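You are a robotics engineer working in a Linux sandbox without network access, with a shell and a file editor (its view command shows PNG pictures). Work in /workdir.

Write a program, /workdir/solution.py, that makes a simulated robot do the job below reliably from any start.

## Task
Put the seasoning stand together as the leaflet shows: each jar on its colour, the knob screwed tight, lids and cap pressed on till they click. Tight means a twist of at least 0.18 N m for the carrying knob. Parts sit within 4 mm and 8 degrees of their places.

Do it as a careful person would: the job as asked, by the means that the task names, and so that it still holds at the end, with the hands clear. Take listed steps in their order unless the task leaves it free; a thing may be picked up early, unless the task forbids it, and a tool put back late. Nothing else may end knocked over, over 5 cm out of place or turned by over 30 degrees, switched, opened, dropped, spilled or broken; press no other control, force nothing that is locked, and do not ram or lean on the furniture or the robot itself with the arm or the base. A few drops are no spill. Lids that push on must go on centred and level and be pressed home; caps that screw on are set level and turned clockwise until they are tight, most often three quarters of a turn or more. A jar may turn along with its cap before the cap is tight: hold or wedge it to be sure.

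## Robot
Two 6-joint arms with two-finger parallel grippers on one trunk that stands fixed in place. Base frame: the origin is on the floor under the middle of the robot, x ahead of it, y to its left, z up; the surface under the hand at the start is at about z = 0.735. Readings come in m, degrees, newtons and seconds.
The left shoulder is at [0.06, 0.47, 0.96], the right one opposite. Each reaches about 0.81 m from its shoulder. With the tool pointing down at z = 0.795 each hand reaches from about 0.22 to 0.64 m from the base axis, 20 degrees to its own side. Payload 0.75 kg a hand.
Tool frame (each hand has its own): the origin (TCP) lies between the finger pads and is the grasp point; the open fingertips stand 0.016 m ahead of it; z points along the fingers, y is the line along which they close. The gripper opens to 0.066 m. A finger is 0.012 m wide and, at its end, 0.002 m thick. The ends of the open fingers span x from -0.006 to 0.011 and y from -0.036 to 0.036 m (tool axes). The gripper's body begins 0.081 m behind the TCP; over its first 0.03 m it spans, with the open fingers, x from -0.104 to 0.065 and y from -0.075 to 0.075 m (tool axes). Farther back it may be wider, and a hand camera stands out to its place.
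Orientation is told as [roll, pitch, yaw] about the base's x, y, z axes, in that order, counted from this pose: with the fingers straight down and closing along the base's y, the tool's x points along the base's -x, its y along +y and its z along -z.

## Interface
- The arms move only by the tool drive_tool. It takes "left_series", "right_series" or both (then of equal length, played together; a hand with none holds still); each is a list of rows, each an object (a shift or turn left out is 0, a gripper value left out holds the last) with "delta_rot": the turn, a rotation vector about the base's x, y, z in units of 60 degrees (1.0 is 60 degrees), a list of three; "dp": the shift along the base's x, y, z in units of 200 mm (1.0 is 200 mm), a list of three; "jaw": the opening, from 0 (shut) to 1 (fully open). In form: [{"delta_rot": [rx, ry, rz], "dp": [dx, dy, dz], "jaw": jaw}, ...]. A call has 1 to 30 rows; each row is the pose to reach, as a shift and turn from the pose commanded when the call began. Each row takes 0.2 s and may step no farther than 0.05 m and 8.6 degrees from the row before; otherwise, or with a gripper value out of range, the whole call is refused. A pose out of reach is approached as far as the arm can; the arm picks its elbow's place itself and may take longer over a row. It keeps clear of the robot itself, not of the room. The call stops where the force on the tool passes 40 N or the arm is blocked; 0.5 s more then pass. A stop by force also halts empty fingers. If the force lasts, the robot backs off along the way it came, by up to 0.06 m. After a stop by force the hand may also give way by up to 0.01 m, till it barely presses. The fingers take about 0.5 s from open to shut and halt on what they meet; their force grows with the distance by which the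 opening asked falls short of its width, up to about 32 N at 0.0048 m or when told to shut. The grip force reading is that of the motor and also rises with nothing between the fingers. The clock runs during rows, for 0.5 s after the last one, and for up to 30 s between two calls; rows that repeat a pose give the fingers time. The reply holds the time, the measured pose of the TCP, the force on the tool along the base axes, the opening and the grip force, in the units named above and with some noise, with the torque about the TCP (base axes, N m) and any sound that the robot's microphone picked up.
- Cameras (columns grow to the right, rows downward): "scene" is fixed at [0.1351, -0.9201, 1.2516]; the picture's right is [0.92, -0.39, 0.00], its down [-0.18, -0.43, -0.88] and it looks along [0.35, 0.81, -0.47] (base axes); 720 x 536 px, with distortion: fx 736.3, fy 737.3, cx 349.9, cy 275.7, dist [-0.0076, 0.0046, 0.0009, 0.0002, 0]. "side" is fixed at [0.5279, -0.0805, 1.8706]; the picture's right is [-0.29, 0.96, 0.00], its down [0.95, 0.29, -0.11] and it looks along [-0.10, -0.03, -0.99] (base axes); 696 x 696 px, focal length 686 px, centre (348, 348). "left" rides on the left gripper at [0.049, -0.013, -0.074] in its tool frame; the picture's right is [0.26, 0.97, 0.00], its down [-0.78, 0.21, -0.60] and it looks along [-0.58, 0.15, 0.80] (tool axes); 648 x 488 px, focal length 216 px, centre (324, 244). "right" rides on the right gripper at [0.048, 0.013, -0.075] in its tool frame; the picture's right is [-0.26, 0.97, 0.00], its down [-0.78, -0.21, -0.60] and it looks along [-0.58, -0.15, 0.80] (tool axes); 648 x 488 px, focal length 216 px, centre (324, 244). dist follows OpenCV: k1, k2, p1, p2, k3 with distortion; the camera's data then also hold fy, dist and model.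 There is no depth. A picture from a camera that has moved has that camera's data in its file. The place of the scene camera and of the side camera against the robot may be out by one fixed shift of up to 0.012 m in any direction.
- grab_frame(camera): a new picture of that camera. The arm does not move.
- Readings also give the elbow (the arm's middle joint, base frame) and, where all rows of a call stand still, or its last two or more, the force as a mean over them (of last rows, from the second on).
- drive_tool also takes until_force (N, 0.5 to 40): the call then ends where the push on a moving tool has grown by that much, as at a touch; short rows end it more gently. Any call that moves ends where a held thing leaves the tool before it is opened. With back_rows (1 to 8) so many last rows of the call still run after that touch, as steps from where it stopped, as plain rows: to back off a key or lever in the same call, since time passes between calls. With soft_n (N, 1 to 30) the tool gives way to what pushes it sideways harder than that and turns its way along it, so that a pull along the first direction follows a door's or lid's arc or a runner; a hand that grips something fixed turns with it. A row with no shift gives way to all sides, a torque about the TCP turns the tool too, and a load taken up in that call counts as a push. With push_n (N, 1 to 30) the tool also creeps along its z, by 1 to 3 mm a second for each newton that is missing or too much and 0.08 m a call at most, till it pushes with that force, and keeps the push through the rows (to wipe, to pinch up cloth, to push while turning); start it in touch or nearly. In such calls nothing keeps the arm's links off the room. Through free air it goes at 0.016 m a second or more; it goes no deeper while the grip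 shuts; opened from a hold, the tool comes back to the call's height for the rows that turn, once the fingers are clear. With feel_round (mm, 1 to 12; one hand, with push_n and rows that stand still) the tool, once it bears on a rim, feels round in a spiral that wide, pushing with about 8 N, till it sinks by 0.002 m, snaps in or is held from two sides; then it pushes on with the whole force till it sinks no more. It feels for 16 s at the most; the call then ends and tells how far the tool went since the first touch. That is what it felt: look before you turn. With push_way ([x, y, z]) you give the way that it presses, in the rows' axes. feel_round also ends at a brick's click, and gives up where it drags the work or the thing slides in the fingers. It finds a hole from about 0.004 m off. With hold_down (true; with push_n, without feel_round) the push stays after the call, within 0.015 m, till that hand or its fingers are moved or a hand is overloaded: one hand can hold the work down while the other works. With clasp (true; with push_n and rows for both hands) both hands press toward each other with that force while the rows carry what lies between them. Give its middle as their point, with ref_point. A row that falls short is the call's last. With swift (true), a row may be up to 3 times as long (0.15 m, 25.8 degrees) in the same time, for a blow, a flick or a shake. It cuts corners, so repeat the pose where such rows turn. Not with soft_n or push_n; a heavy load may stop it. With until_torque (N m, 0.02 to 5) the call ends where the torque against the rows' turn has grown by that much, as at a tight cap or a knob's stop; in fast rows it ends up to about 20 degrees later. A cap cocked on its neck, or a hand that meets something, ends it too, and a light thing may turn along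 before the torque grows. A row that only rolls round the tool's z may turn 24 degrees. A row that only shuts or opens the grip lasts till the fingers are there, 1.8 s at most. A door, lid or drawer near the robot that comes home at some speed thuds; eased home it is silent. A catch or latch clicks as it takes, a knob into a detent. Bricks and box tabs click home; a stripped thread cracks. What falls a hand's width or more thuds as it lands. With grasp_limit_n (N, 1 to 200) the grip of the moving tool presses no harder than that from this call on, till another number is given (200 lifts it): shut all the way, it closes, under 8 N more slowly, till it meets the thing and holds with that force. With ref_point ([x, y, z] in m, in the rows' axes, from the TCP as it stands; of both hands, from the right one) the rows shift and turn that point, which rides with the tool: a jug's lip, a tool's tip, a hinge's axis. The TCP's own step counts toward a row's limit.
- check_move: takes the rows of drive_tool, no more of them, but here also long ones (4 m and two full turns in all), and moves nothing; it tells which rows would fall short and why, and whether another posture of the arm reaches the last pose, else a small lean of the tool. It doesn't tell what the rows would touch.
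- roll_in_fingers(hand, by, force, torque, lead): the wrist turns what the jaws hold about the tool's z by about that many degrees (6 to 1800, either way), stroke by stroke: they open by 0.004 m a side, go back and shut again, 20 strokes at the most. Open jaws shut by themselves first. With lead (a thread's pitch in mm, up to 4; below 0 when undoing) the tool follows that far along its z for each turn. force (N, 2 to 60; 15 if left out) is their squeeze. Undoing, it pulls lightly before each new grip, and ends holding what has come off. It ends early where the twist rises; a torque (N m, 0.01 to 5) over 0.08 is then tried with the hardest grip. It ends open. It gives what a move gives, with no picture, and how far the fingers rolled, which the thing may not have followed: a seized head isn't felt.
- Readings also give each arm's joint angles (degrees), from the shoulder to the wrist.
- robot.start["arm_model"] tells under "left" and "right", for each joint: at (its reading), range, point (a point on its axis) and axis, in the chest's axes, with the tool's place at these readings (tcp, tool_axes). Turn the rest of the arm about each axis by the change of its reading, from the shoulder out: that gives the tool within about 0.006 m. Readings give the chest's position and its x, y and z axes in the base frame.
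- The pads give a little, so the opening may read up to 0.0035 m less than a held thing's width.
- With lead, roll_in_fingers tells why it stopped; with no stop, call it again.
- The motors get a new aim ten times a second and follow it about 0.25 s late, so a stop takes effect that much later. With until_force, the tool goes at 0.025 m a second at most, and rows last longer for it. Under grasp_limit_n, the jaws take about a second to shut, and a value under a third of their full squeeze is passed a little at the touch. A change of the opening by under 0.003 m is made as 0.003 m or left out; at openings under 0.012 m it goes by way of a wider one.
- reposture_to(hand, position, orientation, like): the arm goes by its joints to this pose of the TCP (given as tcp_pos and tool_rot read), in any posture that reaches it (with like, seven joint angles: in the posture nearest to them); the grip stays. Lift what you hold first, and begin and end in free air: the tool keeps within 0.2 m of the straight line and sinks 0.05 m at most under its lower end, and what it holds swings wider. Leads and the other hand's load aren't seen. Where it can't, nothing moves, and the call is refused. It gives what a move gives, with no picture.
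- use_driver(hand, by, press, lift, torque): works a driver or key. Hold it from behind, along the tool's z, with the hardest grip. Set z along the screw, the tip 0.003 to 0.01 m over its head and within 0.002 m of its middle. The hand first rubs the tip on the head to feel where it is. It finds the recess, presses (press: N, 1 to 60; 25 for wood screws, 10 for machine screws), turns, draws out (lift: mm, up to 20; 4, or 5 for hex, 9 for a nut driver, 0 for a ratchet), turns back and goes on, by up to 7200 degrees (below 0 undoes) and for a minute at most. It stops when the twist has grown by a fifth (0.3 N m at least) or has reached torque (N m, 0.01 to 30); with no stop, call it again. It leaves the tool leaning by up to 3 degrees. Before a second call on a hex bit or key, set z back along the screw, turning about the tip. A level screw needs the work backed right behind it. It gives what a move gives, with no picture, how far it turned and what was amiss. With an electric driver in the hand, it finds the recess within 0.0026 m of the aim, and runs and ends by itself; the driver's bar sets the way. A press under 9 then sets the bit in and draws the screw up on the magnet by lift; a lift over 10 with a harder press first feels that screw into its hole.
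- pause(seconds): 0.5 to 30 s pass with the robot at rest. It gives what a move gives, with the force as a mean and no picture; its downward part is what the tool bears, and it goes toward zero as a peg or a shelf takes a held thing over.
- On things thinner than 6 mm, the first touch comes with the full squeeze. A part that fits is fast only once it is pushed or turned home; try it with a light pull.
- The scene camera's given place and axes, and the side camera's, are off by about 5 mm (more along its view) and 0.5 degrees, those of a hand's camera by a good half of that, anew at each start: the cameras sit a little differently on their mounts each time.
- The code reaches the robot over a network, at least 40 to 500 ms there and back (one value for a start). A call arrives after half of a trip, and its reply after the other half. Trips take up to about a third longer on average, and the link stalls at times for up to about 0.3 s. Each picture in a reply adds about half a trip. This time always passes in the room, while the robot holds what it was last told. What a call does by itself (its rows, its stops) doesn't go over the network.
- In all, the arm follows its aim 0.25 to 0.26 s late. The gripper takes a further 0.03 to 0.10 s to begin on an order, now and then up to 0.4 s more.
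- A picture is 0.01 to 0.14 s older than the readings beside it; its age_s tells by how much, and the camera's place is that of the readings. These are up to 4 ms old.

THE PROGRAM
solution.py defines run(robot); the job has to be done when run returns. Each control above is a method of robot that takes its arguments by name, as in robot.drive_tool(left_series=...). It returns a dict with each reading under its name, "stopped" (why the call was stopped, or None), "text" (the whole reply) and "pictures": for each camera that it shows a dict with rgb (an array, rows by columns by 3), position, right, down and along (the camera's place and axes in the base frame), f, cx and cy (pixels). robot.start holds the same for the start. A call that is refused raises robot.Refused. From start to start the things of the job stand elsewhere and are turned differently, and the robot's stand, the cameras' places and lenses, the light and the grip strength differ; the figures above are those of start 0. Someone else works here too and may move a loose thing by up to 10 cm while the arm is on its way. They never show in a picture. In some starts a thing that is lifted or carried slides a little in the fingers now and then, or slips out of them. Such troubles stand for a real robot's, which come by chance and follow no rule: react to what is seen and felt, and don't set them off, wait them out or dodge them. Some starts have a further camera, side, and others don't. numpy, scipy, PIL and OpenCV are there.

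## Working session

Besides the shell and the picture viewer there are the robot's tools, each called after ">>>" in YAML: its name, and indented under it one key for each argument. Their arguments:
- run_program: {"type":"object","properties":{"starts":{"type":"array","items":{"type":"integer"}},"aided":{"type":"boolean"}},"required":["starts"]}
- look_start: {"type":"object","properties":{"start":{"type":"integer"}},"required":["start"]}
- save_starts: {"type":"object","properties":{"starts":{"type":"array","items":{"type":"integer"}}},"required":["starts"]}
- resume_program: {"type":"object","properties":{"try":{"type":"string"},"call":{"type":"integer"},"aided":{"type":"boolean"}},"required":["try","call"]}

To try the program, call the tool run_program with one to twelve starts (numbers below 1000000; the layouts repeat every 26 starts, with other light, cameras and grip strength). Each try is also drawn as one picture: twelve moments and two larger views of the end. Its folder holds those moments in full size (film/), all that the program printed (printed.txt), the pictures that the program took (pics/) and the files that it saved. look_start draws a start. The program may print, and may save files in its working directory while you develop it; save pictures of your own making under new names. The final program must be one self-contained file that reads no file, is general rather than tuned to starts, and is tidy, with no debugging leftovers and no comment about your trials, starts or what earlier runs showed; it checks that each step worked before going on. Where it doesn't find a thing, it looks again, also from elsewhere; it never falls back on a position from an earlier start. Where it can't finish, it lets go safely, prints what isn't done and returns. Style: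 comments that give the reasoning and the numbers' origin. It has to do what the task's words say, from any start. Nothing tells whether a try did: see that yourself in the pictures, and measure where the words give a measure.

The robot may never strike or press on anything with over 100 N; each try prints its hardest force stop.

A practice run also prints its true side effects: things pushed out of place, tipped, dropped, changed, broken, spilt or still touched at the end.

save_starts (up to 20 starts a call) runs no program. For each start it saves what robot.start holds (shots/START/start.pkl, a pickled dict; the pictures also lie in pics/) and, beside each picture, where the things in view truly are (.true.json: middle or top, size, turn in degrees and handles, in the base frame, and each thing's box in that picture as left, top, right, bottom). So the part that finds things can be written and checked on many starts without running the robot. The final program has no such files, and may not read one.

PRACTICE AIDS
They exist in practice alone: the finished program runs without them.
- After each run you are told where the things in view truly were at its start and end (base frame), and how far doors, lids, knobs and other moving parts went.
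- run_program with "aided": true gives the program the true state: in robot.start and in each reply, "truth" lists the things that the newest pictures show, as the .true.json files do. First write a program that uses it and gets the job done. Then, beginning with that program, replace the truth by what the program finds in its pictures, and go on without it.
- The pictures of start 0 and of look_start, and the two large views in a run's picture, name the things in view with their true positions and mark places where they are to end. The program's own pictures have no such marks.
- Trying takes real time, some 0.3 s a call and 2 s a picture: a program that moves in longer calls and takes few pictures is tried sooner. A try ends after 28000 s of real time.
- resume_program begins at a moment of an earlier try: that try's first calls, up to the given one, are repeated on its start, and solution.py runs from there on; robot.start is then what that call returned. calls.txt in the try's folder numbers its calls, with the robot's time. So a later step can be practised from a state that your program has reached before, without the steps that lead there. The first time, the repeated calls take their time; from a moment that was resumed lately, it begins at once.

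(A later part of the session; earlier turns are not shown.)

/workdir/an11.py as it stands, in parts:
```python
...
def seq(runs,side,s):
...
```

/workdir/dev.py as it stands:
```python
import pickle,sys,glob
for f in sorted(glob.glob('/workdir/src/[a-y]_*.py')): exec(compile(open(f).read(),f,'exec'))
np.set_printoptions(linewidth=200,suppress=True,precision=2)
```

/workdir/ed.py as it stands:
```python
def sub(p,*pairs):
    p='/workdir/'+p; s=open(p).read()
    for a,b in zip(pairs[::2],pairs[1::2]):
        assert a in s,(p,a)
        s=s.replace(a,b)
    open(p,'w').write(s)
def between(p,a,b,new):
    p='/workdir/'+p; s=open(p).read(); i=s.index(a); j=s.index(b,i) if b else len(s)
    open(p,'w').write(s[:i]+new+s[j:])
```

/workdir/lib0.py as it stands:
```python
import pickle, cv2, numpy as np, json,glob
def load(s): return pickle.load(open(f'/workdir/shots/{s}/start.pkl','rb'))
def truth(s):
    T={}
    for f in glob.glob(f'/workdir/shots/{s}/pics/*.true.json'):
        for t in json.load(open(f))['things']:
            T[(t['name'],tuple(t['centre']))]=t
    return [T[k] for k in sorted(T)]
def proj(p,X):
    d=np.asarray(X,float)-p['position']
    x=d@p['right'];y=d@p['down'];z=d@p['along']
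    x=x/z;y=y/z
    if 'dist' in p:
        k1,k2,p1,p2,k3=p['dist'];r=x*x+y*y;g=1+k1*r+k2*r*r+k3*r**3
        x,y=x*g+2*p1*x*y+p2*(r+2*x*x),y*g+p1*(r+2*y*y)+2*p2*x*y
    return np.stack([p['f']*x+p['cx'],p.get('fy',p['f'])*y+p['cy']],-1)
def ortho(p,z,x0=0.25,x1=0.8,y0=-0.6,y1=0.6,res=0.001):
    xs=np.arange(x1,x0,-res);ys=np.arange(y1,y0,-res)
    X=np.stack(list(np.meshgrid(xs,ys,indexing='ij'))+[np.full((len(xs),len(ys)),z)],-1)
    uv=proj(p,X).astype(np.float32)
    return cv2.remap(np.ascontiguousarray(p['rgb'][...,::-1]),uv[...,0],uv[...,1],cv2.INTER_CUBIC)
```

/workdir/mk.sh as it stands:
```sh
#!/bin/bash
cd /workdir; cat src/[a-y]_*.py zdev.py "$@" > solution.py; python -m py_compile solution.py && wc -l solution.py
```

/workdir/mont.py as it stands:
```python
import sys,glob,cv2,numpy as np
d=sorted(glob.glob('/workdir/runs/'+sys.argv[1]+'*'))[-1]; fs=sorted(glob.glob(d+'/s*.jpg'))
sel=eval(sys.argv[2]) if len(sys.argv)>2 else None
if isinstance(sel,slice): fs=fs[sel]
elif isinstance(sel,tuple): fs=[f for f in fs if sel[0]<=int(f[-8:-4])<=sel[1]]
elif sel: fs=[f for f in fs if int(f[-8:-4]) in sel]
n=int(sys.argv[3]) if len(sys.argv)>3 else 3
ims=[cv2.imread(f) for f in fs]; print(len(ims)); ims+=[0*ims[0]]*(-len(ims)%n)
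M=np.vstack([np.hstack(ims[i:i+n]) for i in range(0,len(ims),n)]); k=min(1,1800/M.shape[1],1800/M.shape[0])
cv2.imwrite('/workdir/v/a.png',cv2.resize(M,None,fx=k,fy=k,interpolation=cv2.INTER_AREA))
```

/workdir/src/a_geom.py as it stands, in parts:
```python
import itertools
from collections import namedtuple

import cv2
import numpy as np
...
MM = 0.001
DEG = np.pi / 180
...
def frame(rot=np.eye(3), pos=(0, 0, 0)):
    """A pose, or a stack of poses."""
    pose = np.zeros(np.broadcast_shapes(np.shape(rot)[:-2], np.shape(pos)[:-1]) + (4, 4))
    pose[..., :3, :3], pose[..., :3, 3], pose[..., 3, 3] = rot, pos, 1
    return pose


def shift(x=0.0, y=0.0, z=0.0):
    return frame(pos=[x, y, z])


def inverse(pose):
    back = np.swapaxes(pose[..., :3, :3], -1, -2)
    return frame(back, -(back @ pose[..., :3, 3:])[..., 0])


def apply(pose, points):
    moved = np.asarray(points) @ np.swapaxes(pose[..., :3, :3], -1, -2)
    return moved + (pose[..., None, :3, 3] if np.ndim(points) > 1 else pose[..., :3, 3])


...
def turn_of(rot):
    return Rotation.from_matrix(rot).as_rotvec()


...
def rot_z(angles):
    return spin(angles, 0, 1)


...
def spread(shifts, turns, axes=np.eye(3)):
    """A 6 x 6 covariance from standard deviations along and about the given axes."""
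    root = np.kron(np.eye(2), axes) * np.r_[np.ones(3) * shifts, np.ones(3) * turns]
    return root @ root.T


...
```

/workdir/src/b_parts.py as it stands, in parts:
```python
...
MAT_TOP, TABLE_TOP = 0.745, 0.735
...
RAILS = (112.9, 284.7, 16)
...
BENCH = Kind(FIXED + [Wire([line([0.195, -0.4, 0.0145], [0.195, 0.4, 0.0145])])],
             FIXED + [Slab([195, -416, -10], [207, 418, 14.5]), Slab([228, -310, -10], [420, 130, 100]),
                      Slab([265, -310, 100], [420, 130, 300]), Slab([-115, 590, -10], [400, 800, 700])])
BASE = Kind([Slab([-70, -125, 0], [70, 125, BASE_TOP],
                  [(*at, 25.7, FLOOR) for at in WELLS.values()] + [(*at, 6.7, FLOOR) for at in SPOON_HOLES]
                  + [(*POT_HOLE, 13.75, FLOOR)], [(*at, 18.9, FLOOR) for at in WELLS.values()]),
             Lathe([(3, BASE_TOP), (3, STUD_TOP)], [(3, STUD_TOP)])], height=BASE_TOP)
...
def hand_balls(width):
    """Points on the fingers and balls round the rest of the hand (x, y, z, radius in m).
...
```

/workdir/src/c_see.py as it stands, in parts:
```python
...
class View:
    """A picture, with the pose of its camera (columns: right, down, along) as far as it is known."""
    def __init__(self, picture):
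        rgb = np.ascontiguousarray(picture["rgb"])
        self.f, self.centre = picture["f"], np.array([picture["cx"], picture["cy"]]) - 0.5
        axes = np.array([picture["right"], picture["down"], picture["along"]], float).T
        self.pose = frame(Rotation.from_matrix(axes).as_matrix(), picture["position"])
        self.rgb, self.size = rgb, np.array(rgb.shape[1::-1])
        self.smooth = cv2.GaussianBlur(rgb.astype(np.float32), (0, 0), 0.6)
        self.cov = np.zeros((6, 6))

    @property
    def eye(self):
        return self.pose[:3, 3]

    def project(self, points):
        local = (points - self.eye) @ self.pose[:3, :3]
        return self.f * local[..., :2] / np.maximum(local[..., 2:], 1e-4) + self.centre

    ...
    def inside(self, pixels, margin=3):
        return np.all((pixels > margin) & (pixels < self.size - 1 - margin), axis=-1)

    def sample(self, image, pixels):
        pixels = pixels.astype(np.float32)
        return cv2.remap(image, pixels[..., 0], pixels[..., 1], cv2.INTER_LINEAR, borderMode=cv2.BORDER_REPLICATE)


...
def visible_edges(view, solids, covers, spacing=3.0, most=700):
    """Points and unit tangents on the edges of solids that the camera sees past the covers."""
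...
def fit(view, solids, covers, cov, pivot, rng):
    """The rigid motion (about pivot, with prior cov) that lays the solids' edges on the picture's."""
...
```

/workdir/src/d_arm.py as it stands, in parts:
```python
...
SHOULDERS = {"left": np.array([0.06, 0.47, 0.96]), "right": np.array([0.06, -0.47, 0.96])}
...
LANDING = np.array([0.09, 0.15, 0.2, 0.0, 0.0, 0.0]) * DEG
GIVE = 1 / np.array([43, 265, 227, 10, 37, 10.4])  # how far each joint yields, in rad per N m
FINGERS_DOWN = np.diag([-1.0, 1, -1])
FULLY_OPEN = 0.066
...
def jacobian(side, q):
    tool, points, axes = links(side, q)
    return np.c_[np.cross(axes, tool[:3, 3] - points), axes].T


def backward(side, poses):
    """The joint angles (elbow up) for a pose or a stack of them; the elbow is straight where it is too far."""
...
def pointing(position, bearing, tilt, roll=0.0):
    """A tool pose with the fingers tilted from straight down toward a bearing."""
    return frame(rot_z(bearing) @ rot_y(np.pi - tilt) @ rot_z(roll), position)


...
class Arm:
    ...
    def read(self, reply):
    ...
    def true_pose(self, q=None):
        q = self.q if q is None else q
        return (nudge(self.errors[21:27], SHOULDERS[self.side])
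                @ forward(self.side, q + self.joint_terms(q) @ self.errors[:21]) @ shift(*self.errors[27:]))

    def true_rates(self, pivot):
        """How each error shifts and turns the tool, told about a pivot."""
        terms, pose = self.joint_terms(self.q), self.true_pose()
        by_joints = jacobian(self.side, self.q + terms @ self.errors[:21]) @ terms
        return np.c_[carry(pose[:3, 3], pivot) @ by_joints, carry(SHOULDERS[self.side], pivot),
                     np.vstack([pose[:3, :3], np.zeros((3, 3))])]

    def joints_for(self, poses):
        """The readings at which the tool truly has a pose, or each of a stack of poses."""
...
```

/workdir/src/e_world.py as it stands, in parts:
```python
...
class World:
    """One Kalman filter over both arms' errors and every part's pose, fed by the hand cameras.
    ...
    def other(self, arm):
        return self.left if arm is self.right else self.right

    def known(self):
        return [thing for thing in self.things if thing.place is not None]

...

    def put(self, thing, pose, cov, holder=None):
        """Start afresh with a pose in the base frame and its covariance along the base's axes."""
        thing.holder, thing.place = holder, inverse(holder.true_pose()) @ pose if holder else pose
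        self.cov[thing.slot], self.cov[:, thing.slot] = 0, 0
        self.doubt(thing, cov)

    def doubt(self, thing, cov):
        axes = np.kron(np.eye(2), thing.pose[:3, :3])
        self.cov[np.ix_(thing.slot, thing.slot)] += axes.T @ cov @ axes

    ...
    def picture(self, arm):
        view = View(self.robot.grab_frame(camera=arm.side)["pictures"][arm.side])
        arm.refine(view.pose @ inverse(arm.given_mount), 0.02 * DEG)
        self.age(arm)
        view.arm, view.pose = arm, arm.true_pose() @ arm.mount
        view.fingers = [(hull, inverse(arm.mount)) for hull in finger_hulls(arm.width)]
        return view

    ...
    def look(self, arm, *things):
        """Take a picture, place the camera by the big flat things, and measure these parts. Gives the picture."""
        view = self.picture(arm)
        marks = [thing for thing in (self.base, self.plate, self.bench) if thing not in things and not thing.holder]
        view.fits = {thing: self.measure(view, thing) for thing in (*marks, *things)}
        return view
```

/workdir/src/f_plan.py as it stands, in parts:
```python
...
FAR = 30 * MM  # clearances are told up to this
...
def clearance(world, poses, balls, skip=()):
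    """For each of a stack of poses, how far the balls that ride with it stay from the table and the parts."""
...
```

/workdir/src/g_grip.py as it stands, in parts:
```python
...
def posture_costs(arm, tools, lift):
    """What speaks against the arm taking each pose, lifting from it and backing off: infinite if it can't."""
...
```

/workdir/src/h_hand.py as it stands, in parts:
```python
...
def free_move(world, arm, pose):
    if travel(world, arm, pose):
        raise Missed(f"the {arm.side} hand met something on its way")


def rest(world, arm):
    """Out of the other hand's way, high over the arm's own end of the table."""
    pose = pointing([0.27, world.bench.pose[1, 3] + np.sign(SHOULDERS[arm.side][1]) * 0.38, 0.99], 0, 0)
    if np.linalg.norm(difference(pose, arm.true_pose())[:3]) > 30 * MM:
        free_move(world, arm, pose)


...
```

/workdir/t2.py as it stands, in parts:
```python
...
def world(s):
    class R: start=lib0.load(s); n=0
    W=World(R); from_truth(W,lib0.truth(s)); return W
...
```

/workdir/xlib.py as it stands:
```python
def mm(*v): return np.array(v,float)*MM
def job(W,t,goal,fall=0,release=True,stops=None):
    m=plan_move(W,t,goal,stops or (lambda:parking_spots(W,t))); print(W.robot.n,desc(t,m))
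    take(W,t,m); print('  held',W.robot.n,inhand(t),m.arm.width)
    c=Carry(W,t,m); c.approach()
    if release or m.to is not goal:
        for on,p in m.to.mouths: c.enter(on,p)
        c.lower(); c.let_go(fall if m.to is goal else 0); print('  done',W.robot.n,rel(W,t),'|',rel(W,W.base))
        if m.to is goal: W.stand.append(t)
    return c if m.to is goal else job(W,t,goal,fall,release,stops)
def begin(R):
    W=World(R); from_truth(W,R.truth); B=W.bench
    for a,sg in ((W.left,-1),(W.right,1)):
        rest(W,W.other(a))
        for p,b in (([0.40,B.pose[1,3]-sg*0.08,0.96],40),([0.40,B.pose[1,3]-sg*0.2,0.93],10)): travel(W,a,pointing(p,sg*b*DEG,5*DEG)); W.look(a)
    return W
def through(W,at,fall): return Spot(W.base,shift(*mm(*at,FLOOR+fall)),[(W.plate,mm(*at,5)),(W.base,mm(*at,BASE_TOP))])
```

```bash
cd /workdir; export OMP_NUM_THREADS=1 OPENBLAS_NUM_THREADS=1; head -20 runs/014_start0/printed.txt | cut -c1-200; cat > an14.py <<'E'
from an11 import *
np.set_printoptions(precision=2)
for run,s,lo,hi in (('014_start0',0,42,57),('014_start1',1,26,43),('014_start20',20,28,45)):
    L={l[0]:l for l in pickle.load(open(f'/workdir/runs/{run}/log.pkl','rb'))}
    D=[d for d in seq([run],'right',s) if lo<=d['n']<=hi]; X=[];Y=[]
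    for d in D:
        o=L[d['n']][3]; w=np.r_[o['right_wrist_force'],o['right_moment']]; tau=-jacobian('right',d['q']).T@w; lag=backward('right',d['cmd'])-d['q']
        X.append(lag);Y.append(tau)
        if s==0: print(d['n'],tau,lag/DEG,w)
    X=np.array(X);Y=np.array(Y); X-=X.mean(0); Y-=Y.mean(0); print(run,(d['q']/DEG).round(),'kp',(X*Y).sum(0)/(X*X).sum(0),(Y*Y).sum(0)/(X*Y).sum(0),'sd tau',Y.std(0))
E
python an14.py; python mont.py 014_start0 "[39,41,42,52,61,65]" 3
```

```text
10 pot: left at[ 0.  0. 55.] pitch 35 q[-35.  61.  44. -10.  42.  13.] op 41 cost 3.3 to [ 345. -130.  735.] z1.0
  held 20 foot [35.1  1.2 53.9] axis [-36.7  -0.7 -53.3] 0.0245
  done 26 pot foot [-136.3  -72.6   -9.5] tilt [ 0.2 -0.2] | base foot [1.2 0.8 0. ] tilt [0. 0.] yaw 0.0
26 cap: right at[ 0.  0. 12.] pitch 42 q[35. 62. 54. -9. 23. 15.] op 46 cost 5.5 to [ 347. -128.  807.] z1.0
  held 36 foot [12.1 -0.1 18.5] axis [-42.4   0.4 -47.6] 0.0289
  41 hover True foot [-0.5 -0.5 75.5] tilt [0.1 0.5] F [-1. -3. -1.] lag [-0.   0.   0.  -0.1 -0.1 -0.3]
  42 hover True foot [-0.6 -0.5 75.5] tilt [0.1 0.4] F [-1. -3. -1.] lag [-0.   0.1  0.  -0.2 -0.1 -0.3]
== saved hover at call 42
  43 sink 72 foot [ 0.3 -0.9 71.1] tilt [0.  0.7] F [-2. -5.  2.] lag [ 0.   0.5  0.  -0.  -0.2 -0.1]
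  44 sink 69 foot [ 0.  -0.8 70.9] tilt [0.1 0.7] F [-2. -3. -1.] lag [-0.  -0.   0.   0.1 -0.4  0. ]
  45 sink 66 foot [ 0.5 -0.  70.7] tilt [0.1 0.5] F [-4. -6.  7.] lag [ 0.   1.2  0.  -0.  -0.5  0.5]
  46 sink 63 foot [ 1.4  1.5 71. ] tilt [-0.2  0.4] F [-3. -5. 10.] lag [-0.   1.4  0.2  0.3 -0.7  0.7]
  47 sink 60 foot [ 1.4  2.9 69.5] tilt [-0.4  0.1] F [-4. -4. 12.] lag [-0.1  1.6  0.2  0.5 -0.6  0.4]
  48 sink 57 foot [ 1.7  2.2 64.2] tilt [-0.8  0.7] F [-4. -6. 10.] lag [-0.1  1.2  0.3  0.7 -0.7  0.3]
  49 sink 54 foot [ 1.8  2.6 64.1] tilt [-1.3  0.9] F [-4. -4. 15.] lag [-0.2  1.6  0.2  0.8 -0.9  0.3]
  50 sink 51 foot [ 2.3  3.1 63.8] tilt [-1.9  1.1] F [-4. -5. 16.] lag [-0.2  1.9  0.2  0.9 -1.   0.3]
  51 sink 48 foot [ 3.4  5.2 63.7] tilt [-1.5  0.9] F [-5. -7. 18.] lag [-0.6  1.9  0.6  1.5 -1.4 -0. ]
  52 look foot [ 2.3  5.2 64.2] tilt [ 0.1 -0.2] F [-5. -7. 18.] lag [-0.7  2.   0.5  1.4 -1.4 -0.1]
    truth toothpick pot [ 350. -126.  770.] tilt 1 yaw 180.0
  53 push 3 foot [ 1.9  4.7 64. ] tilt [ 0.4 -0.2] F [ 0. -1. 10.] lag [ 0.1  0.8  0.5  1.4 -0.6  0. ]
43 [ 0.55  0.27 -1.2  -0.31 -0.95 -0.05] [-0.4  -0.06 -0.65  0.69 -0.76 -0.38] [-2.3  -4.6   2.    0.16  0.06 -0.01]
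44 [ 0.36 -0.85 -1.31 -0.24 -0.57 -0.01] [-0.46 -0.57 -0.62  0.8  -0.94 -0.25] [-1.5  -3.1  -0.9  -0.06 -0.1   0.02]
45 [ 0.54  1.91 -1.26 -0.07 -2.01  0.07] [-0.42  0.63 -0.64  0.69 -1.07  0.21] [-4.   -6.5   7.2  -0.06  0.11 -0.02]
46 [ 0.16  3.4  -0.08  0.31 -1.89  0.12] [-0.45  0.89 -0.46  0.99 -1.22  0.4 ] [-3.4  -4.6  10.1  -0.06  0.16  0.02]
47 [-0.12  4.42  0.51  0.48 -1.89  0.13] [-0.53  1.09 -0.46  1.18 -1.11  0.1 ] [-3.6  -4.1  12.2   0.03  0.17  0.08]
48 [ 0.21  3.31 -0.66  0.35 -2.22  0.08] [-0.57  0.71 -0.43  1.39 -1.2  -0.02] [-4.5  -6.5  10.4  -0.01 -0.05  0.14]
49 [-0.14  5.38  0.78  0.75 -2.33  0.17] [-0.6   1.04 -0.47  1.49 -1.37  0.02] [-3.8  -4.1  14.9  -0.12  0.16  0.04]
50 [ 0.22  5.61  0.57  0.83 -2.68  0.11] [-0.6   1.33 -0.48  1.64 -1.51  0.06] [-3.9  -5.3  15.8  -0.14  0.11 -0.01]
51 [ 0.05  6.65  0.7   1.02 -2.98 -0.04] [-1.03  1.34 -0.12  2.22 -1.87 -0.34] [-5.3  -6.7  18.1   0.05 -0.16  0.09]
53 [ 0.19  4.34  1.74  1.27 -0.99 -0.  ] [-0.35  0.29 -0.23  2.11 -1.16 -0.26] [ 0.3  -0.8  10.2   0.01 -0.19  0.14]
54 [ 0.68  6.32  3.55  2.34 -0.98  0.02] [-0.04  0.87  0.1   2.9  -1.43 -0.27] [ 3.9   2.1  14.1  -0.31 -0.26  0.03]
55 [ 0.75  8.18  3.82  2.65 -1.55  0.01] [ 0.33  1.57  0.3   3.74 -1.61 -0.29] [ 2.7  -0.1  18.8  -0.13 -0.36  0.19]
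56 [ 1.17 11.45  5.04  3.55 -2.4   0.08] [ 0.34  2.28  0.57  4.45 -2.1  -0.3 ] [ 3.3  -1.1  26.9  -0.23 -0.41  0.25]
57 [-0.17 12.05  6.73  3.31 -1.23 -0.05] [ 0.15  2.7   0.88  4.18 -1.42 -0.41] [ 3.4   4.2  26.2  -0.15 -0.54  0.19]
014_start0 [ 65.  41.  85. -33.  76. 131.] kp [ 33.68 237.12 290.26  56.38  70.38  13.36] [ 95.19 261.32 306.61  57.55 195.37  20.67] sd tau [0.37 3.57 2.42 1.24 0.71 0.07]
014_start1 [ 36.  15. 119.  -4.  38.   9.] kp [101.16 233.07 290.1   29.13  95.47  -3.13] [136.55 240.1  306.77  41.55 123.52 -20.94] sd tau [0.28 3.63 3.15 0.16 0.77 0.03]
014_start20 [ 24.  17. 113.  -1.  46.  -5.] kp [ 83.26 243.75 245.7   22.42  93.53  -0.86] [ 214.71  249.53  262.27  127.34  210.32 -373.73] sd tau [0.23 3.75 2.85 0.1  0.59 0.04]
5
```

View /workdir/v/a.png

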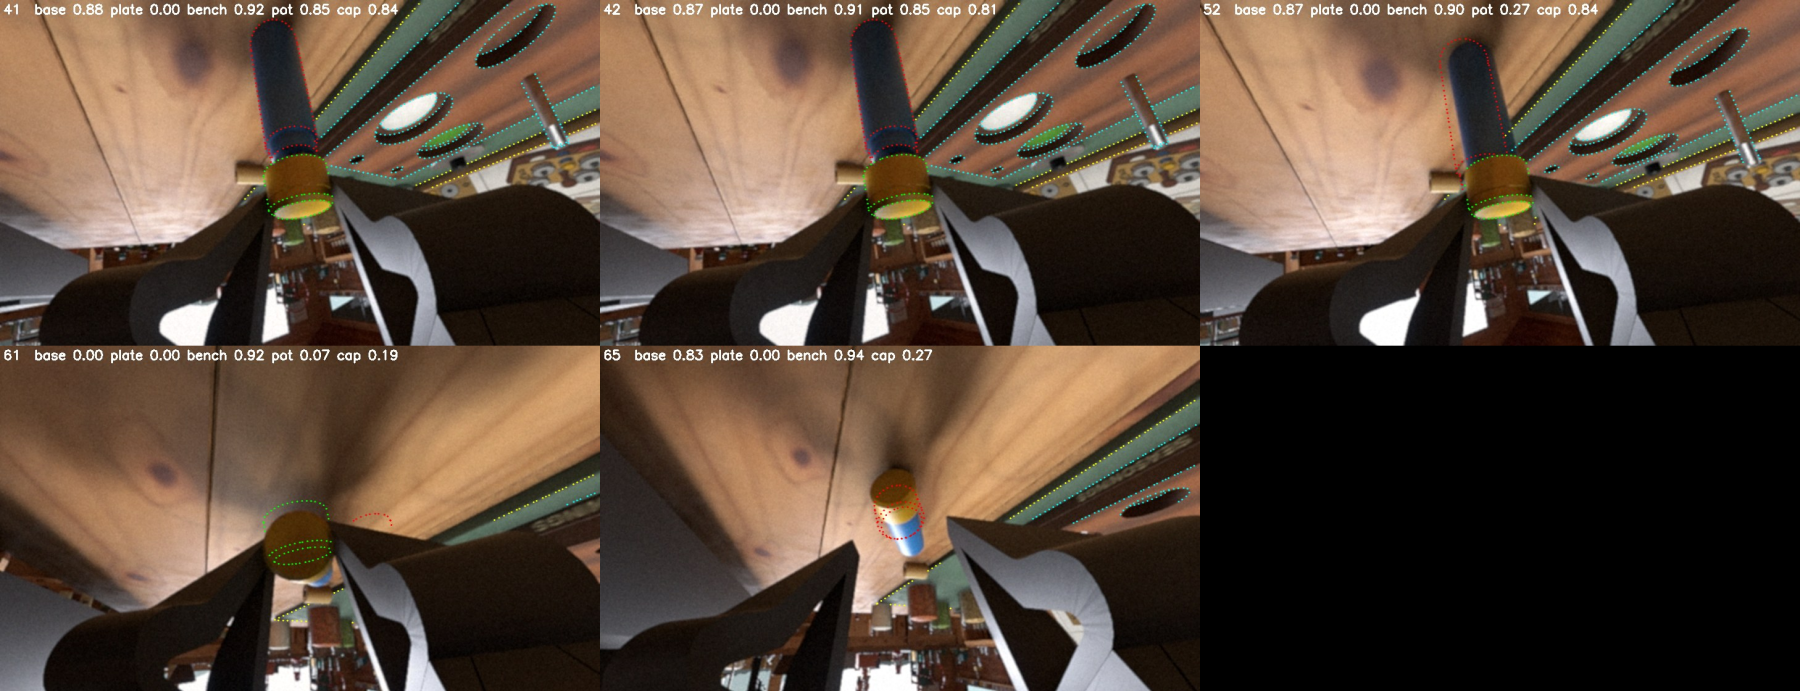

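```bash
cd /workdir; export OMP_NUM_THREADS=1 OPENBLAS_NUM_THREADS=1; python - <<'E'
from ed import *
sub('src/d_arm.py','[43, 265, 227, 10, 37, 10.4]','[120, 245, 280, 57, 100, 15]')
sub('src/c_see.py','''        self.f, self.centre = picture["f"], np.array([picture["cx"], picture["cy"]]) - 0.5
''','''        self.f, self.centre = picture["f"], np.array([picture["cx"], picture["cy"]]) - 0.5
        if "dist" in picture:
            lens, plain = (np.array([[self.f, 0, self.centre[0]], [0, fy, self.centre[1]], [0, 0, 1]])
                           for fy in (picture["fy"], self.f))
            rgb = cv2.undistort(rgb, lens, np.array(picture["dist"], float), None, plain)
''','''        self.cov = np.zeros((6, 6))

''','''        self.fingers = []

''','''    def sample(self, image, pixels):''','''    def pick(self, image, pixels):
        """The image's value at the nearest pixels."""
        x, y = np.moveaxis((pixels + 0.5).clip(0, self.size - 1).astype(int), -1, 0)
        return image[y, x]

    @cached_property
    def edge_map(self):
        """For each pixel and each of 8 directions: how near an edge runs that way, less what is usual round there."""
        gx, gy = (cv2.Sobel(self.smooth, cv2.CV_32F, *order, scale=1 / 8) for order in ((1, 0), (0, 1)))
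        xx, xy, yy = (gx * gx).sum(2), (gx * gy).sum(2), (gy * gy).sum(2)
        across = np.arctan2(2 * xy, xx - yy) / 2
        strength = 1 - np.exp(-(xx + yy) / (0.07 * (cv2.blur(self.smooth.mean(2), (5, 5)) + 25)) ** 2)
        maps = [cv2.dilate(strength * np.sin(across - k * np.pi / 8) ** 8, np.ones((3, 3))) for k in range(8)]
        return np.dstack([cv2.GaussianBlur(m, (0, 0), 0.8) - 0.6 * cv2.GaussianBlur(m, (0, 0), 6) for m in maps])

    def sample(self, image, pixels):''')
sub('src/a_geom.py','from collections import namedtuple\n','from collections import namedtuple\nfrom functools import cached_property\n')
E
cat > src/j_find.py <<'E'


# ---------------------------------------------------------------- finding things

def grid(x0, x1, y0, y1, step):
    return np.array([(x, y, 0) for x in np.arange(x0, x1, step) for y in np.arange(y0, y1, step)])


def outline_scores(view, solids, shifts, most):
    """How well the solids' edges lie on the picture's after each of many small shifts."""
    points, tangents = visible_edges(view, solids, [], most=most)
    if len(points) < 8:
        return np.zeros(len(shifts))
    along = view.project(points + 1e-4 * tangents) - view.project(points)
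    ways = np.round(np.arctan2(along[:, 1], along[:, 0]) / (np.pi / 8)).astype(int) % 8
    pixels = view.project(points + shifts[:, None])
    x, y = np.moveaxis((pixels + 0.5).clip(0, view.size - 1).astype(int), -1, 0)
    return (view.edge_map[y, x, ways] * view.inside(pixels)).mean(1)


def find_bench(view):
    """The mat's pose in the scene camera's picture, wherever it lies within the arms' reach."""
    best = []
    for angle in np.arange(-6, 7, 2) * DEG:
        pose, shifts = frame(rot_z(angle), [0.48, 0, MAT_TOP]), grid(-0.12, 0.12, -0.3, 0.3, 5 * MM)
        scores = outline_scores(view, [(shape, pose) for shape in BENCH.seen + BASE.seen], shifts, 150)
        best.append((scores.max(), shift(*shifts[scores.argmax()]) @ pose))
    return max(best, key=lambda found: found[0])
E
cat > t3.py <<'E'
from dev import *
import lib0,time
for s in [*range(30),1003,2004,30005,400006,77777,123456]:
    t0=time.time(); st=lib0.load(s); v=View(st['pictures']['scene']); sc,p=find_bench(v)
    pl=next(t for t in lib0.truth(s) if 'plate' in t['name'])['centre']; tr=np.array([pl[0]-0.1129,pl[1]-0.2847])
    f=fit(v,[(sh,p) for sh in BENCH.seen+BASE.seen],[],spread(6*MM,[.5*DEG,.5*DEG,1.5*DEG]),p[:3,3],np.random.default_rng(0)); q=f.motion@p
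    print(s,'%.2f'%sc,((p[:2,3]-tr)/MM).round(),round(np.arctan2(p[1,0],p[0,0])/DEG),'fit %.2f'%f.share,((q[:3,3]-[*tr,MAT_TOP])/MM).round(),(turn_of(q[:3,:3])/DEG).round(1),'%.1fs'%(time.time()-t0),v.eye.round(2))
E
python t3.py; python - <<'E'
import pickle
L=pickle.load(open('/workdir/runs/014_start1/log.pkl','rb')); print([ (l[3].keys(),l[3]['text'][-200:]) for l in L if l[0]==36])
E
```

```text
0 0.45 [-2.  6.] 0 fit 0.82 [-3.  0.  5.] [-0.1  0.1 -0. ] 1.1s [ 0.14 -0.92  1.25]
1 0.40 [18. 16.] 0 fit 0.82 [ 3. -8. 10.] [-0.1 -0.6 -0.4] 1.0s [-0.04 -0.88  1.14]
2 0.44 [13.  1.] 0 fit 0.83 [10. -6.  5.] [-0.1  0.2 -0.8] 1.0s [ 0.08 -0.83  1.15]
3 0.44 [-2. -9.] 0 fit 0.83 [-12. -18.   6.] [-0.5  0.3 -0.3] 1.0s [-0.06 -0.8   1.21]
4 0.45 [ 8. -4.] 0 fit 0.79 [10. -5. -2.] [ 0.3 -0.1  0.7] 1.0s [0.09 0.8  1.06]
5 0.45 [-2.  6.] 0 fit 0.76 [-1.  8.  1.] [0.3 0.1 0.1] 1.0s [0.21 0.83 1.1 ]
6 0.46 [18. -4.] 0 fit 0.82 [17. -5. -1.] [-0.3 -0.2 -0.5] 1.0s [ 0.23 -0.97  1.16]
7 0.40 [ -7. -14.] 0 fit 0.74 [-10.  -6.   4.] [ 0.   0.1 -0.4] 1.1s [0.2  1.05 1.08]
8 0.45 [ 3. 11.] 0 fit 0.85 [-16. -25.  18.] [-0.2  0.4 -0.2] 1.0s [-0.16 -1.13  1.32]
9 0.38 [  3. -34.] 0 fit 0.74 [ -9. -10.  10.] [-0.3 -0.1 -0.4] 1.0s [0.04 1.09 1.14]
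10 0.38 [13. 41.] 0 fit 0.82 [-2.  6. 16.] [ 0.3 -0.3  0.2] 1.0s [ 0.03 -0.87  1.24]
11 0.47 [13. -9.] 0 fit 0.85 [ 10. -20.   6.] [-0.1 -0.3 -0.5] 1.0s [ 0.2  -0.96  1.17]
12 0.43 [ 8. 21.] 0 fit 0.83 [-2. -9. 11.] [ 0.2 -0.5  0.3] 1.0s [ 0.14 -1.27  1.24]
13 0.46 [3. 1.] 0 fit 0.78 [0. 8. 2.] [ 0.5 -0.  -0.2] 1.0s [0.24 0.77 1.21]
14 0.42 [  3. -14.] 0 fit 0.80 [-3.  1. 10.] [-0.5 -0.2  0.1] 1.0s [0.17 0.84 1.19]
15 0.38 [ 13. -14.] 0 fit 0.80 [ 3.  7. 12.] [-0.4 -0.1  0.5] 1.0s [0.11 0.85 1.12]
16 0.44 [ 3. 21.] 0 fit 0.81 [-4. -8. 15.] [ 0.4  0.3 -0.1] 1.0s [ 0.18 -1.    1.24]
17 0.47 [3. 1.] 0 fit 0.83 [ 5.  4. -0.] [-0.   0.5 -0.3] 1.1s [ 0.02 -0.93  1.23]
18 0.44 [ 3. 11.] 0 fit 0.79 [-4.  0.  3.] [-0.1 -0.3  0.2] 1.0s [-0.04 -1.33  1.2 ]
19 0.48 [ 8. -4.] 0 fit 0.85 [  6. -12.   4.] [-0.1  0.6 -0.6] 1.1s [ 0.05 -0.98  1.15]
20 0.43 [ 8. 16.] 0 fit 0.85 [1. 1. 9.] [ 0.3  0.4 -0.4] 1.0s [-0.02 -0.86  1.21]
21 0.49 [-17.  -9.] 0 fit 0.80 [-15.  -2.  -3.] [0.  0.4 0.4] 1.1s [ 0.07 -1.28  1.42]
22 0.46 [ 3. 11.] 0 fit 0.85 [-0.  3.  5.] [ 0.3  0.2 -0. ] 1.0s [ 0.15 -0.9   1.23]
23 0.47 [-2. -9.] 0 fit 0.79 [ 0. -7. -0.] [-0.1  0.5 -0.3] 1.0s [ 0.05 -1.28  1.46]
24 0.47 [-27.  -4.] 0 fit 0.82 [-26.  -6.   2.] [-0.3  1.   0.6] 1.0s [ 0.06 -1.26  1.38]
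25 0.39 [13. 36.] 0 fit 0.81 [ 4.  8. 15.] [ 0.3  0.2 -0.3] 1.0s [ 0.24 -0.94  1.24]
26 0.47 [-12. -19.] 0 fit 0.80 [-10. -13.  -2.] [-0.4  0.5 -0. ] 1.0s [ 0.08 -1.26  1.35]
27 0.47 [ 3. 21.] 0 fit 0.81 [ 4. 18. -1.] [ 0.4 -0.1  0.1] 1.0s [0.15 0.81 1.19]
28 0.44 [ 3. 11.] 0 fit 0.81 [-1. -6.  6.] [0.1 0.3 0.2] 1.0s [ 0.19 -0.88  1.12]
29 0.43 [8. 1.] 0 fit 0.81 [ 3. -7.  4.] [ 0.1  0.3 -0.3] 1.0s [ 0.17 -0.95  1.06]
1003 0.45 [3. 6.] 0 fit 0.85 [3. 1. 6.] [ 0.3 -0.2 -0. ] 1.0s [ 0.32 -0.86  1.28]
2004 0.46 [ 8. 21.] 0 fit 0.81 [ 5. -2. 12.] [0.4 0.5 0.2] 1.0s [ 0.27 -0.86  1.26]
30005 0.43 [  3. -14.] 0 fit 0.79 [-4.  1.  8.] [-0.2  0.1  0.1] 1.0s [0.12 0.81 1.15]
400006 0.42 [  3. -19.] 0 fit 0.78 [-6.  8. 12.] [-0.1  0.  -0.2] 1.0s [0.2  0.82 1.15]
77777 0.50 [-2.  6.] 0 fit 0.85 [-5. 14.  4.] [ 0.5 -0.1  0.2] 1.1s [0.05 0.75 1.21]
123456 0.43 [-7. -9.] 0 fit 0.84 [ -6. -11.   2.] [-0.5 -0.   0.3] 1.0s [ 0.18 -0.91  1.21]
[(dict_keys(['stopped', 'text', 't', 'left_tcp_pos', 'left_tool_rot', 'left_wrist_force', 'left_moment', 'left_gripper_width', 'left_gripper_force', 'left_joint angles', 'left_elbow', 'right_tcp_pos', 'right_tool_rot', 'right_wrist_force', 'right_moment', 'right_gripper_width', 'right_gripper_force', 'right_joint angles', 'right_elbow', "right joints allow a turn about the tool's z of", 'chest position', 'chest axes', 'heard', 'truth']), "41]\nright joints allow a turn about the tool's z of: [160.0, -180.0]\nchest position: [-0.0001, 0.0001, 0.9599]\nchest axes: [[1.0, 0.0, 0.0002], [0.0, 1.0, -0.0001], [-0.0002, 0.0001, 1.0]]\nheard: snap")]
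```

```bash
cd /workdir; export OMP_NUM_THREADS=1 OPENBLAS_NUM_THREADS=1; python - <<'E'
from ed import *
between('src/e_world.py','    def put(self','    def doubt(self','''    def tie(self, thing, rates):
        """Let a part's error be this mix of all errors, told about its middle along the base's axes."""
        rows = np.kron(np.eye(2), thing.pose[:3, :3]).T @ rates
        self.cov[thing.slot] = rows @ self.cov
        self.cov[:, thing.slot] = self.cov @ rows.T

    def put(self, thing, pose, cov, on=None):
        """Start afresh with a pose, known against the bench or another part to within cov."""
        thing.holder, thing.place = None, pose
        self.tie(thing, self.rates(on or self.bench, thing.middle))
        self.doubt(thing, cov)

    def hand_over(self, thing, holder):
        """From now on a part rides with this arm, or with none."""
        rates, pose = self.rates(thing, thing.middle), thing.pose
        thing.holder, thing.place = holder, inverse(holder.true_pose()) @ pose if holder else pose
        if holder:
            rates[:, holder.slot] -= holder.true_rates(thing.middle)
        self.tie(thing, rates)

''')
between('src/j_find.py','def find_bench',None,'''def find_bench(view):
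    """The mat's pose in the scene camera's picture, wherever it lies within the arms' reach."""
    best = []
    for angle in np.arange(-6, 7, 2) * DEG:
        pose, shifts = frame(rot_z(angle), [0.48, 0, MAT_TOP]), grid(-0.12, 0.12, -0.3, 0.3, 5 * MM)
        scores = outline_scores(view, [(shape, pose) for shape in BENCH.seen + BASE.seen], shifts, 150)
        best.append((scores.max(), shift(*shifts[scores.argmax()]) @ pose))
    return max(best, key=lambda found: found[0])[1]


def viewpoint(world, point, away=0.2):
    """The arm and pose that point at a place from so far away with least strain. There the fingers don't hide it."""
    options = []
    for arm in world.arms:
        way = point - SHOULDERS[arm.side]
        poses = np.array([pointing(point, np.arctan2(way[1], way[0]) * share, tilt * DEG) @ shift(0, 0, -away)
                          for share in (0.4, 0.7, 1) for tilt in range(0, 51, 5)])
        costs = posture_costs(arm, poses, 0) + np.where(clearance(world, poses, hand_balls(FULLY_OPEN)) < FAR, 9, 0)
        options.append((costs.min(), arm.side, arm, poses[costs.argmin()]))
    return min(options)[2:]


def look_round(world, points):
    """Pictures of places (x, y) from above, all placed by the bench as it is known in the end."""
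    stations, views = [viewpoint(world, np.r_[point, MAT_TOP]) for point in points], []
    for arm in dict.fromkeys(arm for arm, _ in stations):
        rest(world, world.other(arm))
        arm.opening = FULLY_OPEN
        for pose in (pose for user, pose in stations if user is arm):
            free_move(world, arm, pose)
            view = world.look(arm)
            views.append((view, inverse(world.bench.pose) @ view.pose))
    for view, pose in views:
        view.pose = world.bench.pose @ pose
    return [view for view, _ in views]


def survey(world):
    bench = world.bench
    bench.place = find_bench(View(world.robot.start["pictures"]["scene"]))
    world.doubt(bench, spread([20 * MM, 20 * MM, 0], [0, 0, 1 * DEG]))
    world.put(world.base, bench.pose, spread([3 * MM, 3 * MM, 0], [0, 0, 1 * DEG]))
    world.put(world.plate, bench.pose @ shift(*np.array(RAILS) * MM), spread([3 * MM, 3 * MM, 0.5 * MM], [0, 0, 1 * DEG]))
    places = [(-60, 40), (-60, 260), (110, 260), (110, 60), (110, -80), (-90, -80), (-90, -240), (-90, -400),
              (90, -400), (90, -240)]
    return look_round(world, [apply(bench.pose, [x * MM, y * MM, 0])[:2] for x, y in places])
''')
E
cat > x7.py <<'E'
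def dump(W,views,name):
    pickle.dump(dict(views=[dict(rgb=v.rgb,f=v.f,centre=v.centre,pose=v.pose,side=v.arm.side,mount=v.arm.mount,shares={t.name:f.share for t,f in v.fits.items()}) for v in views],things={t.name:t.pose for t in W.known()},truth=W.robot.start.get('truth')),open(name+'.views','wb'))
def main(R):
    W=World(R); V=survey(W); dump(W,V,'survey')
    print(' '.join('%s%d/%d'%(v.arm.side[0],v.fits[W.bench].share*100,v.fits[W.base].share*100) for v in V),W.bench.pose[:2,3]/MM)
E
./mk.sh xlib.py x7.py; cat > t4.py <<'E'
from dev import *
exec(open('zdev.py').read())
import lib0
for s in (0,7,13,9):
    class R: start=lib0.load(s); n=0
    W=World(R)
    def look_round(W,P):
        for p in P:
            a,T=viewpoint(W,np.r_[p,MAT_TOP]); print(s,a.side,(T[:3,3]/MM).round(),(a.joints_for(T)/DEG).round(),round(np.arccos(-T[2,2])/DEG))
    survey(W)
E
python t4.py
```

```text
1592 solution.pyTraceback (most recent call last):
  File "/workdir/t4.py", line 10, in <module>
    survey(W)
    ~~~~~~^^^
  File "/workdir/src/j_find.py", line 66, in survey
    return look_round(world, [apply(bench.pose, [x * MM, y * MM, 0])[:2] for x, y in places])
  File "/workdir/src/j_find.py", line 47, in look_round
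    rest(world, world.other(arm))
    ~~~~^^^^^^^^^^^^^^^^^^^^^^^^^
  File "/workdir/src/h_hand.py", line 18, in rest
    free_move(world, arm, pose)
    ~~~~~~~~~^^^^^^^^^^^^^^^^^^
  File "/workdir/src/h_hand.py", line 10, in free_move
    if travel(world, arm, pose):
       ~~~~~~^^^^^^^^^^^^^^^^^^
  File "/workdir/src/f_plan.py", line 84, in travel
    return arm.follow(timed(arm.side, route(world, arm, arm.joints_for(pose))))
           ~~~~~~~~~~^^^^^^^^^^^^^^^^^^^^^^^^^^^^^^^^^^^^^^^^^^^^^^^^^^^^^^^^^^
  File "/workdir/src/d_arm.py", line 214, in follow
    stopped = self.send(forward(self.side, np.array(aims)), **options)
  File "/workdir/src/d_arm.py", line 199, in send
    self.read(self.robot.drive_tool(**{self.side + "_series": rows}, **options))
              ^^^^^^^^^^^^^^^^^^^^^
AttributeError: type object 'R' has no attribute 'drive_tool'
```

```bash
cd /workdir; export OMP_NUM_THREADS=1 OPENBLAS_NUM_THREADS=1; sed -i 's/^    survey(W)/    import dev; dev.look_round=look_round; survey(W)/' t4.py; python t4.py
```

```text
0 right [388. -51. 938.] [52. 27. 77. -0. 62. -0.] 15
0 left [406. 220. 944.] [-36.  13.  96.  -0.  66.  -0.] 5
0 left [544. 233. 938.] [-26.  28.  75.  -0.  62.   0.] 15
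0 left [514.  76. 918.] [-41.  33.  74.   0.  43.  -0.] 30
0 right [ 532. -167.  933.] [33. 30. 74.  0. 57. -0.] 20
0 right [ 366. -155.  942.] [46. 12. 98. -0. 60. -0.] 10
0 right [ 375. -298.  944.] [ 29.   1. 112.  -0.  62.  -0.] 5
0 right [ 373. -451.  944.] [  3.  -7. 121.   0.  61.  -0.] 5
0 right [ 535. -451.  942.] [ 2. 19. 88. -0. 63.  0.] 10
0 right [ 521. -307.  938.] [19. 19. 90. -0. 57.  0.] 15
7 left [402. 181. 944.] [-40.  17.  90.  -0.  68.   0.] 5
7 left [398. 394. 944.] [-13.  -1. 114.  -0.  62.  -0.] 5
7 left [551. 395. 942.] [-9. 23. 82.  0. 66. -0.] 10
7 left [539. 214. 938.] [-28.  29.  73.   0.  63.  -0.] 15
7 left [519. 103. 926.] [-39.  33.  71.   0.  51.   0.] 25
7 left [364.  77. 942.] [-52.  23.  82.   0.  66.   0.] 10
7 right [ 362. -136.  942.] [48. 14. 95. -0. 61.  0.] 10
7 right [ 370. -279.  944.] [ 32.   2. 111.  -0.  63.   0.] 5
7 right [ 517. -289.  938.] [22. 19. 89. -0. 57.  0.] 15
7 right [ 509. -150.  933.] [35. 28. 77. -0. 55.  0.] 20
13 right [ 438. -101.  938.] [44. 26. 78. -0. 61.  0.] 15
13 left [447. 176. 942.] [-37.  21.  85.   0.  64.  -0.] 10
13 left [571. 195. 926.] [-28.  31.  74.   0.  50.  -0.] 25
13 right [ 564. -104.  918.] [36. 38. 66. -0. 47.  0.] 30
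13 right [ 584. -215.  933.] [26. 34. 66. -0. 60.  0.] 20
13 right [ 417. -206.  942.] [37. 13. 96. -0. 61.  0.] 10
13 right [ 428. -350.  944.] [ 18.   6. 105.   0.  64.  -0.] 5
13 right [ 428. -503.  944.] [ -5.   3. 110.  -0.  63.   0.] 5
13 right [ 573. -502.  938.] [-4. 23. 82.  0. 59. -0.] 15
13 right [ 574. -356.  938.] [12. 26. 78. -0. 61.  0.] 15
9 right [ 401. -125.  942.] [45. 21. 85. -0. 64.  0.] 10
9 left [400. 144. 942.] [-44.  18.  89.   0.  63.  -0.] 10
9 left [538. 157. 933.] [-33.  32.  70.   0.  58.   0.] 20
9 right [ 527. -130.  926.] [36. 31. 75. -0. 49.  0.] 25
9 right [ 548. -242.  938.] [25. 28. 74. -0. 62.  0.] 15
9 right [ 381. -230.  944.] [ 37.   8. 102.   0.  64.   0.] 5
9 right [ 378. -385.  944.] [ 15.  -4. 118.  -0.  61.   0.] 5
9 right [ 378. -536.  944.] [-12.  -5. 119.   0.  61.  -0.] 5
9 right [ 541. -535.  942.] [-8. 21. 85.  0. 64. -0.] 10
9 right [ 541. -386.  942.] [10. 21. 84.  0. 65. -0.] 10
```

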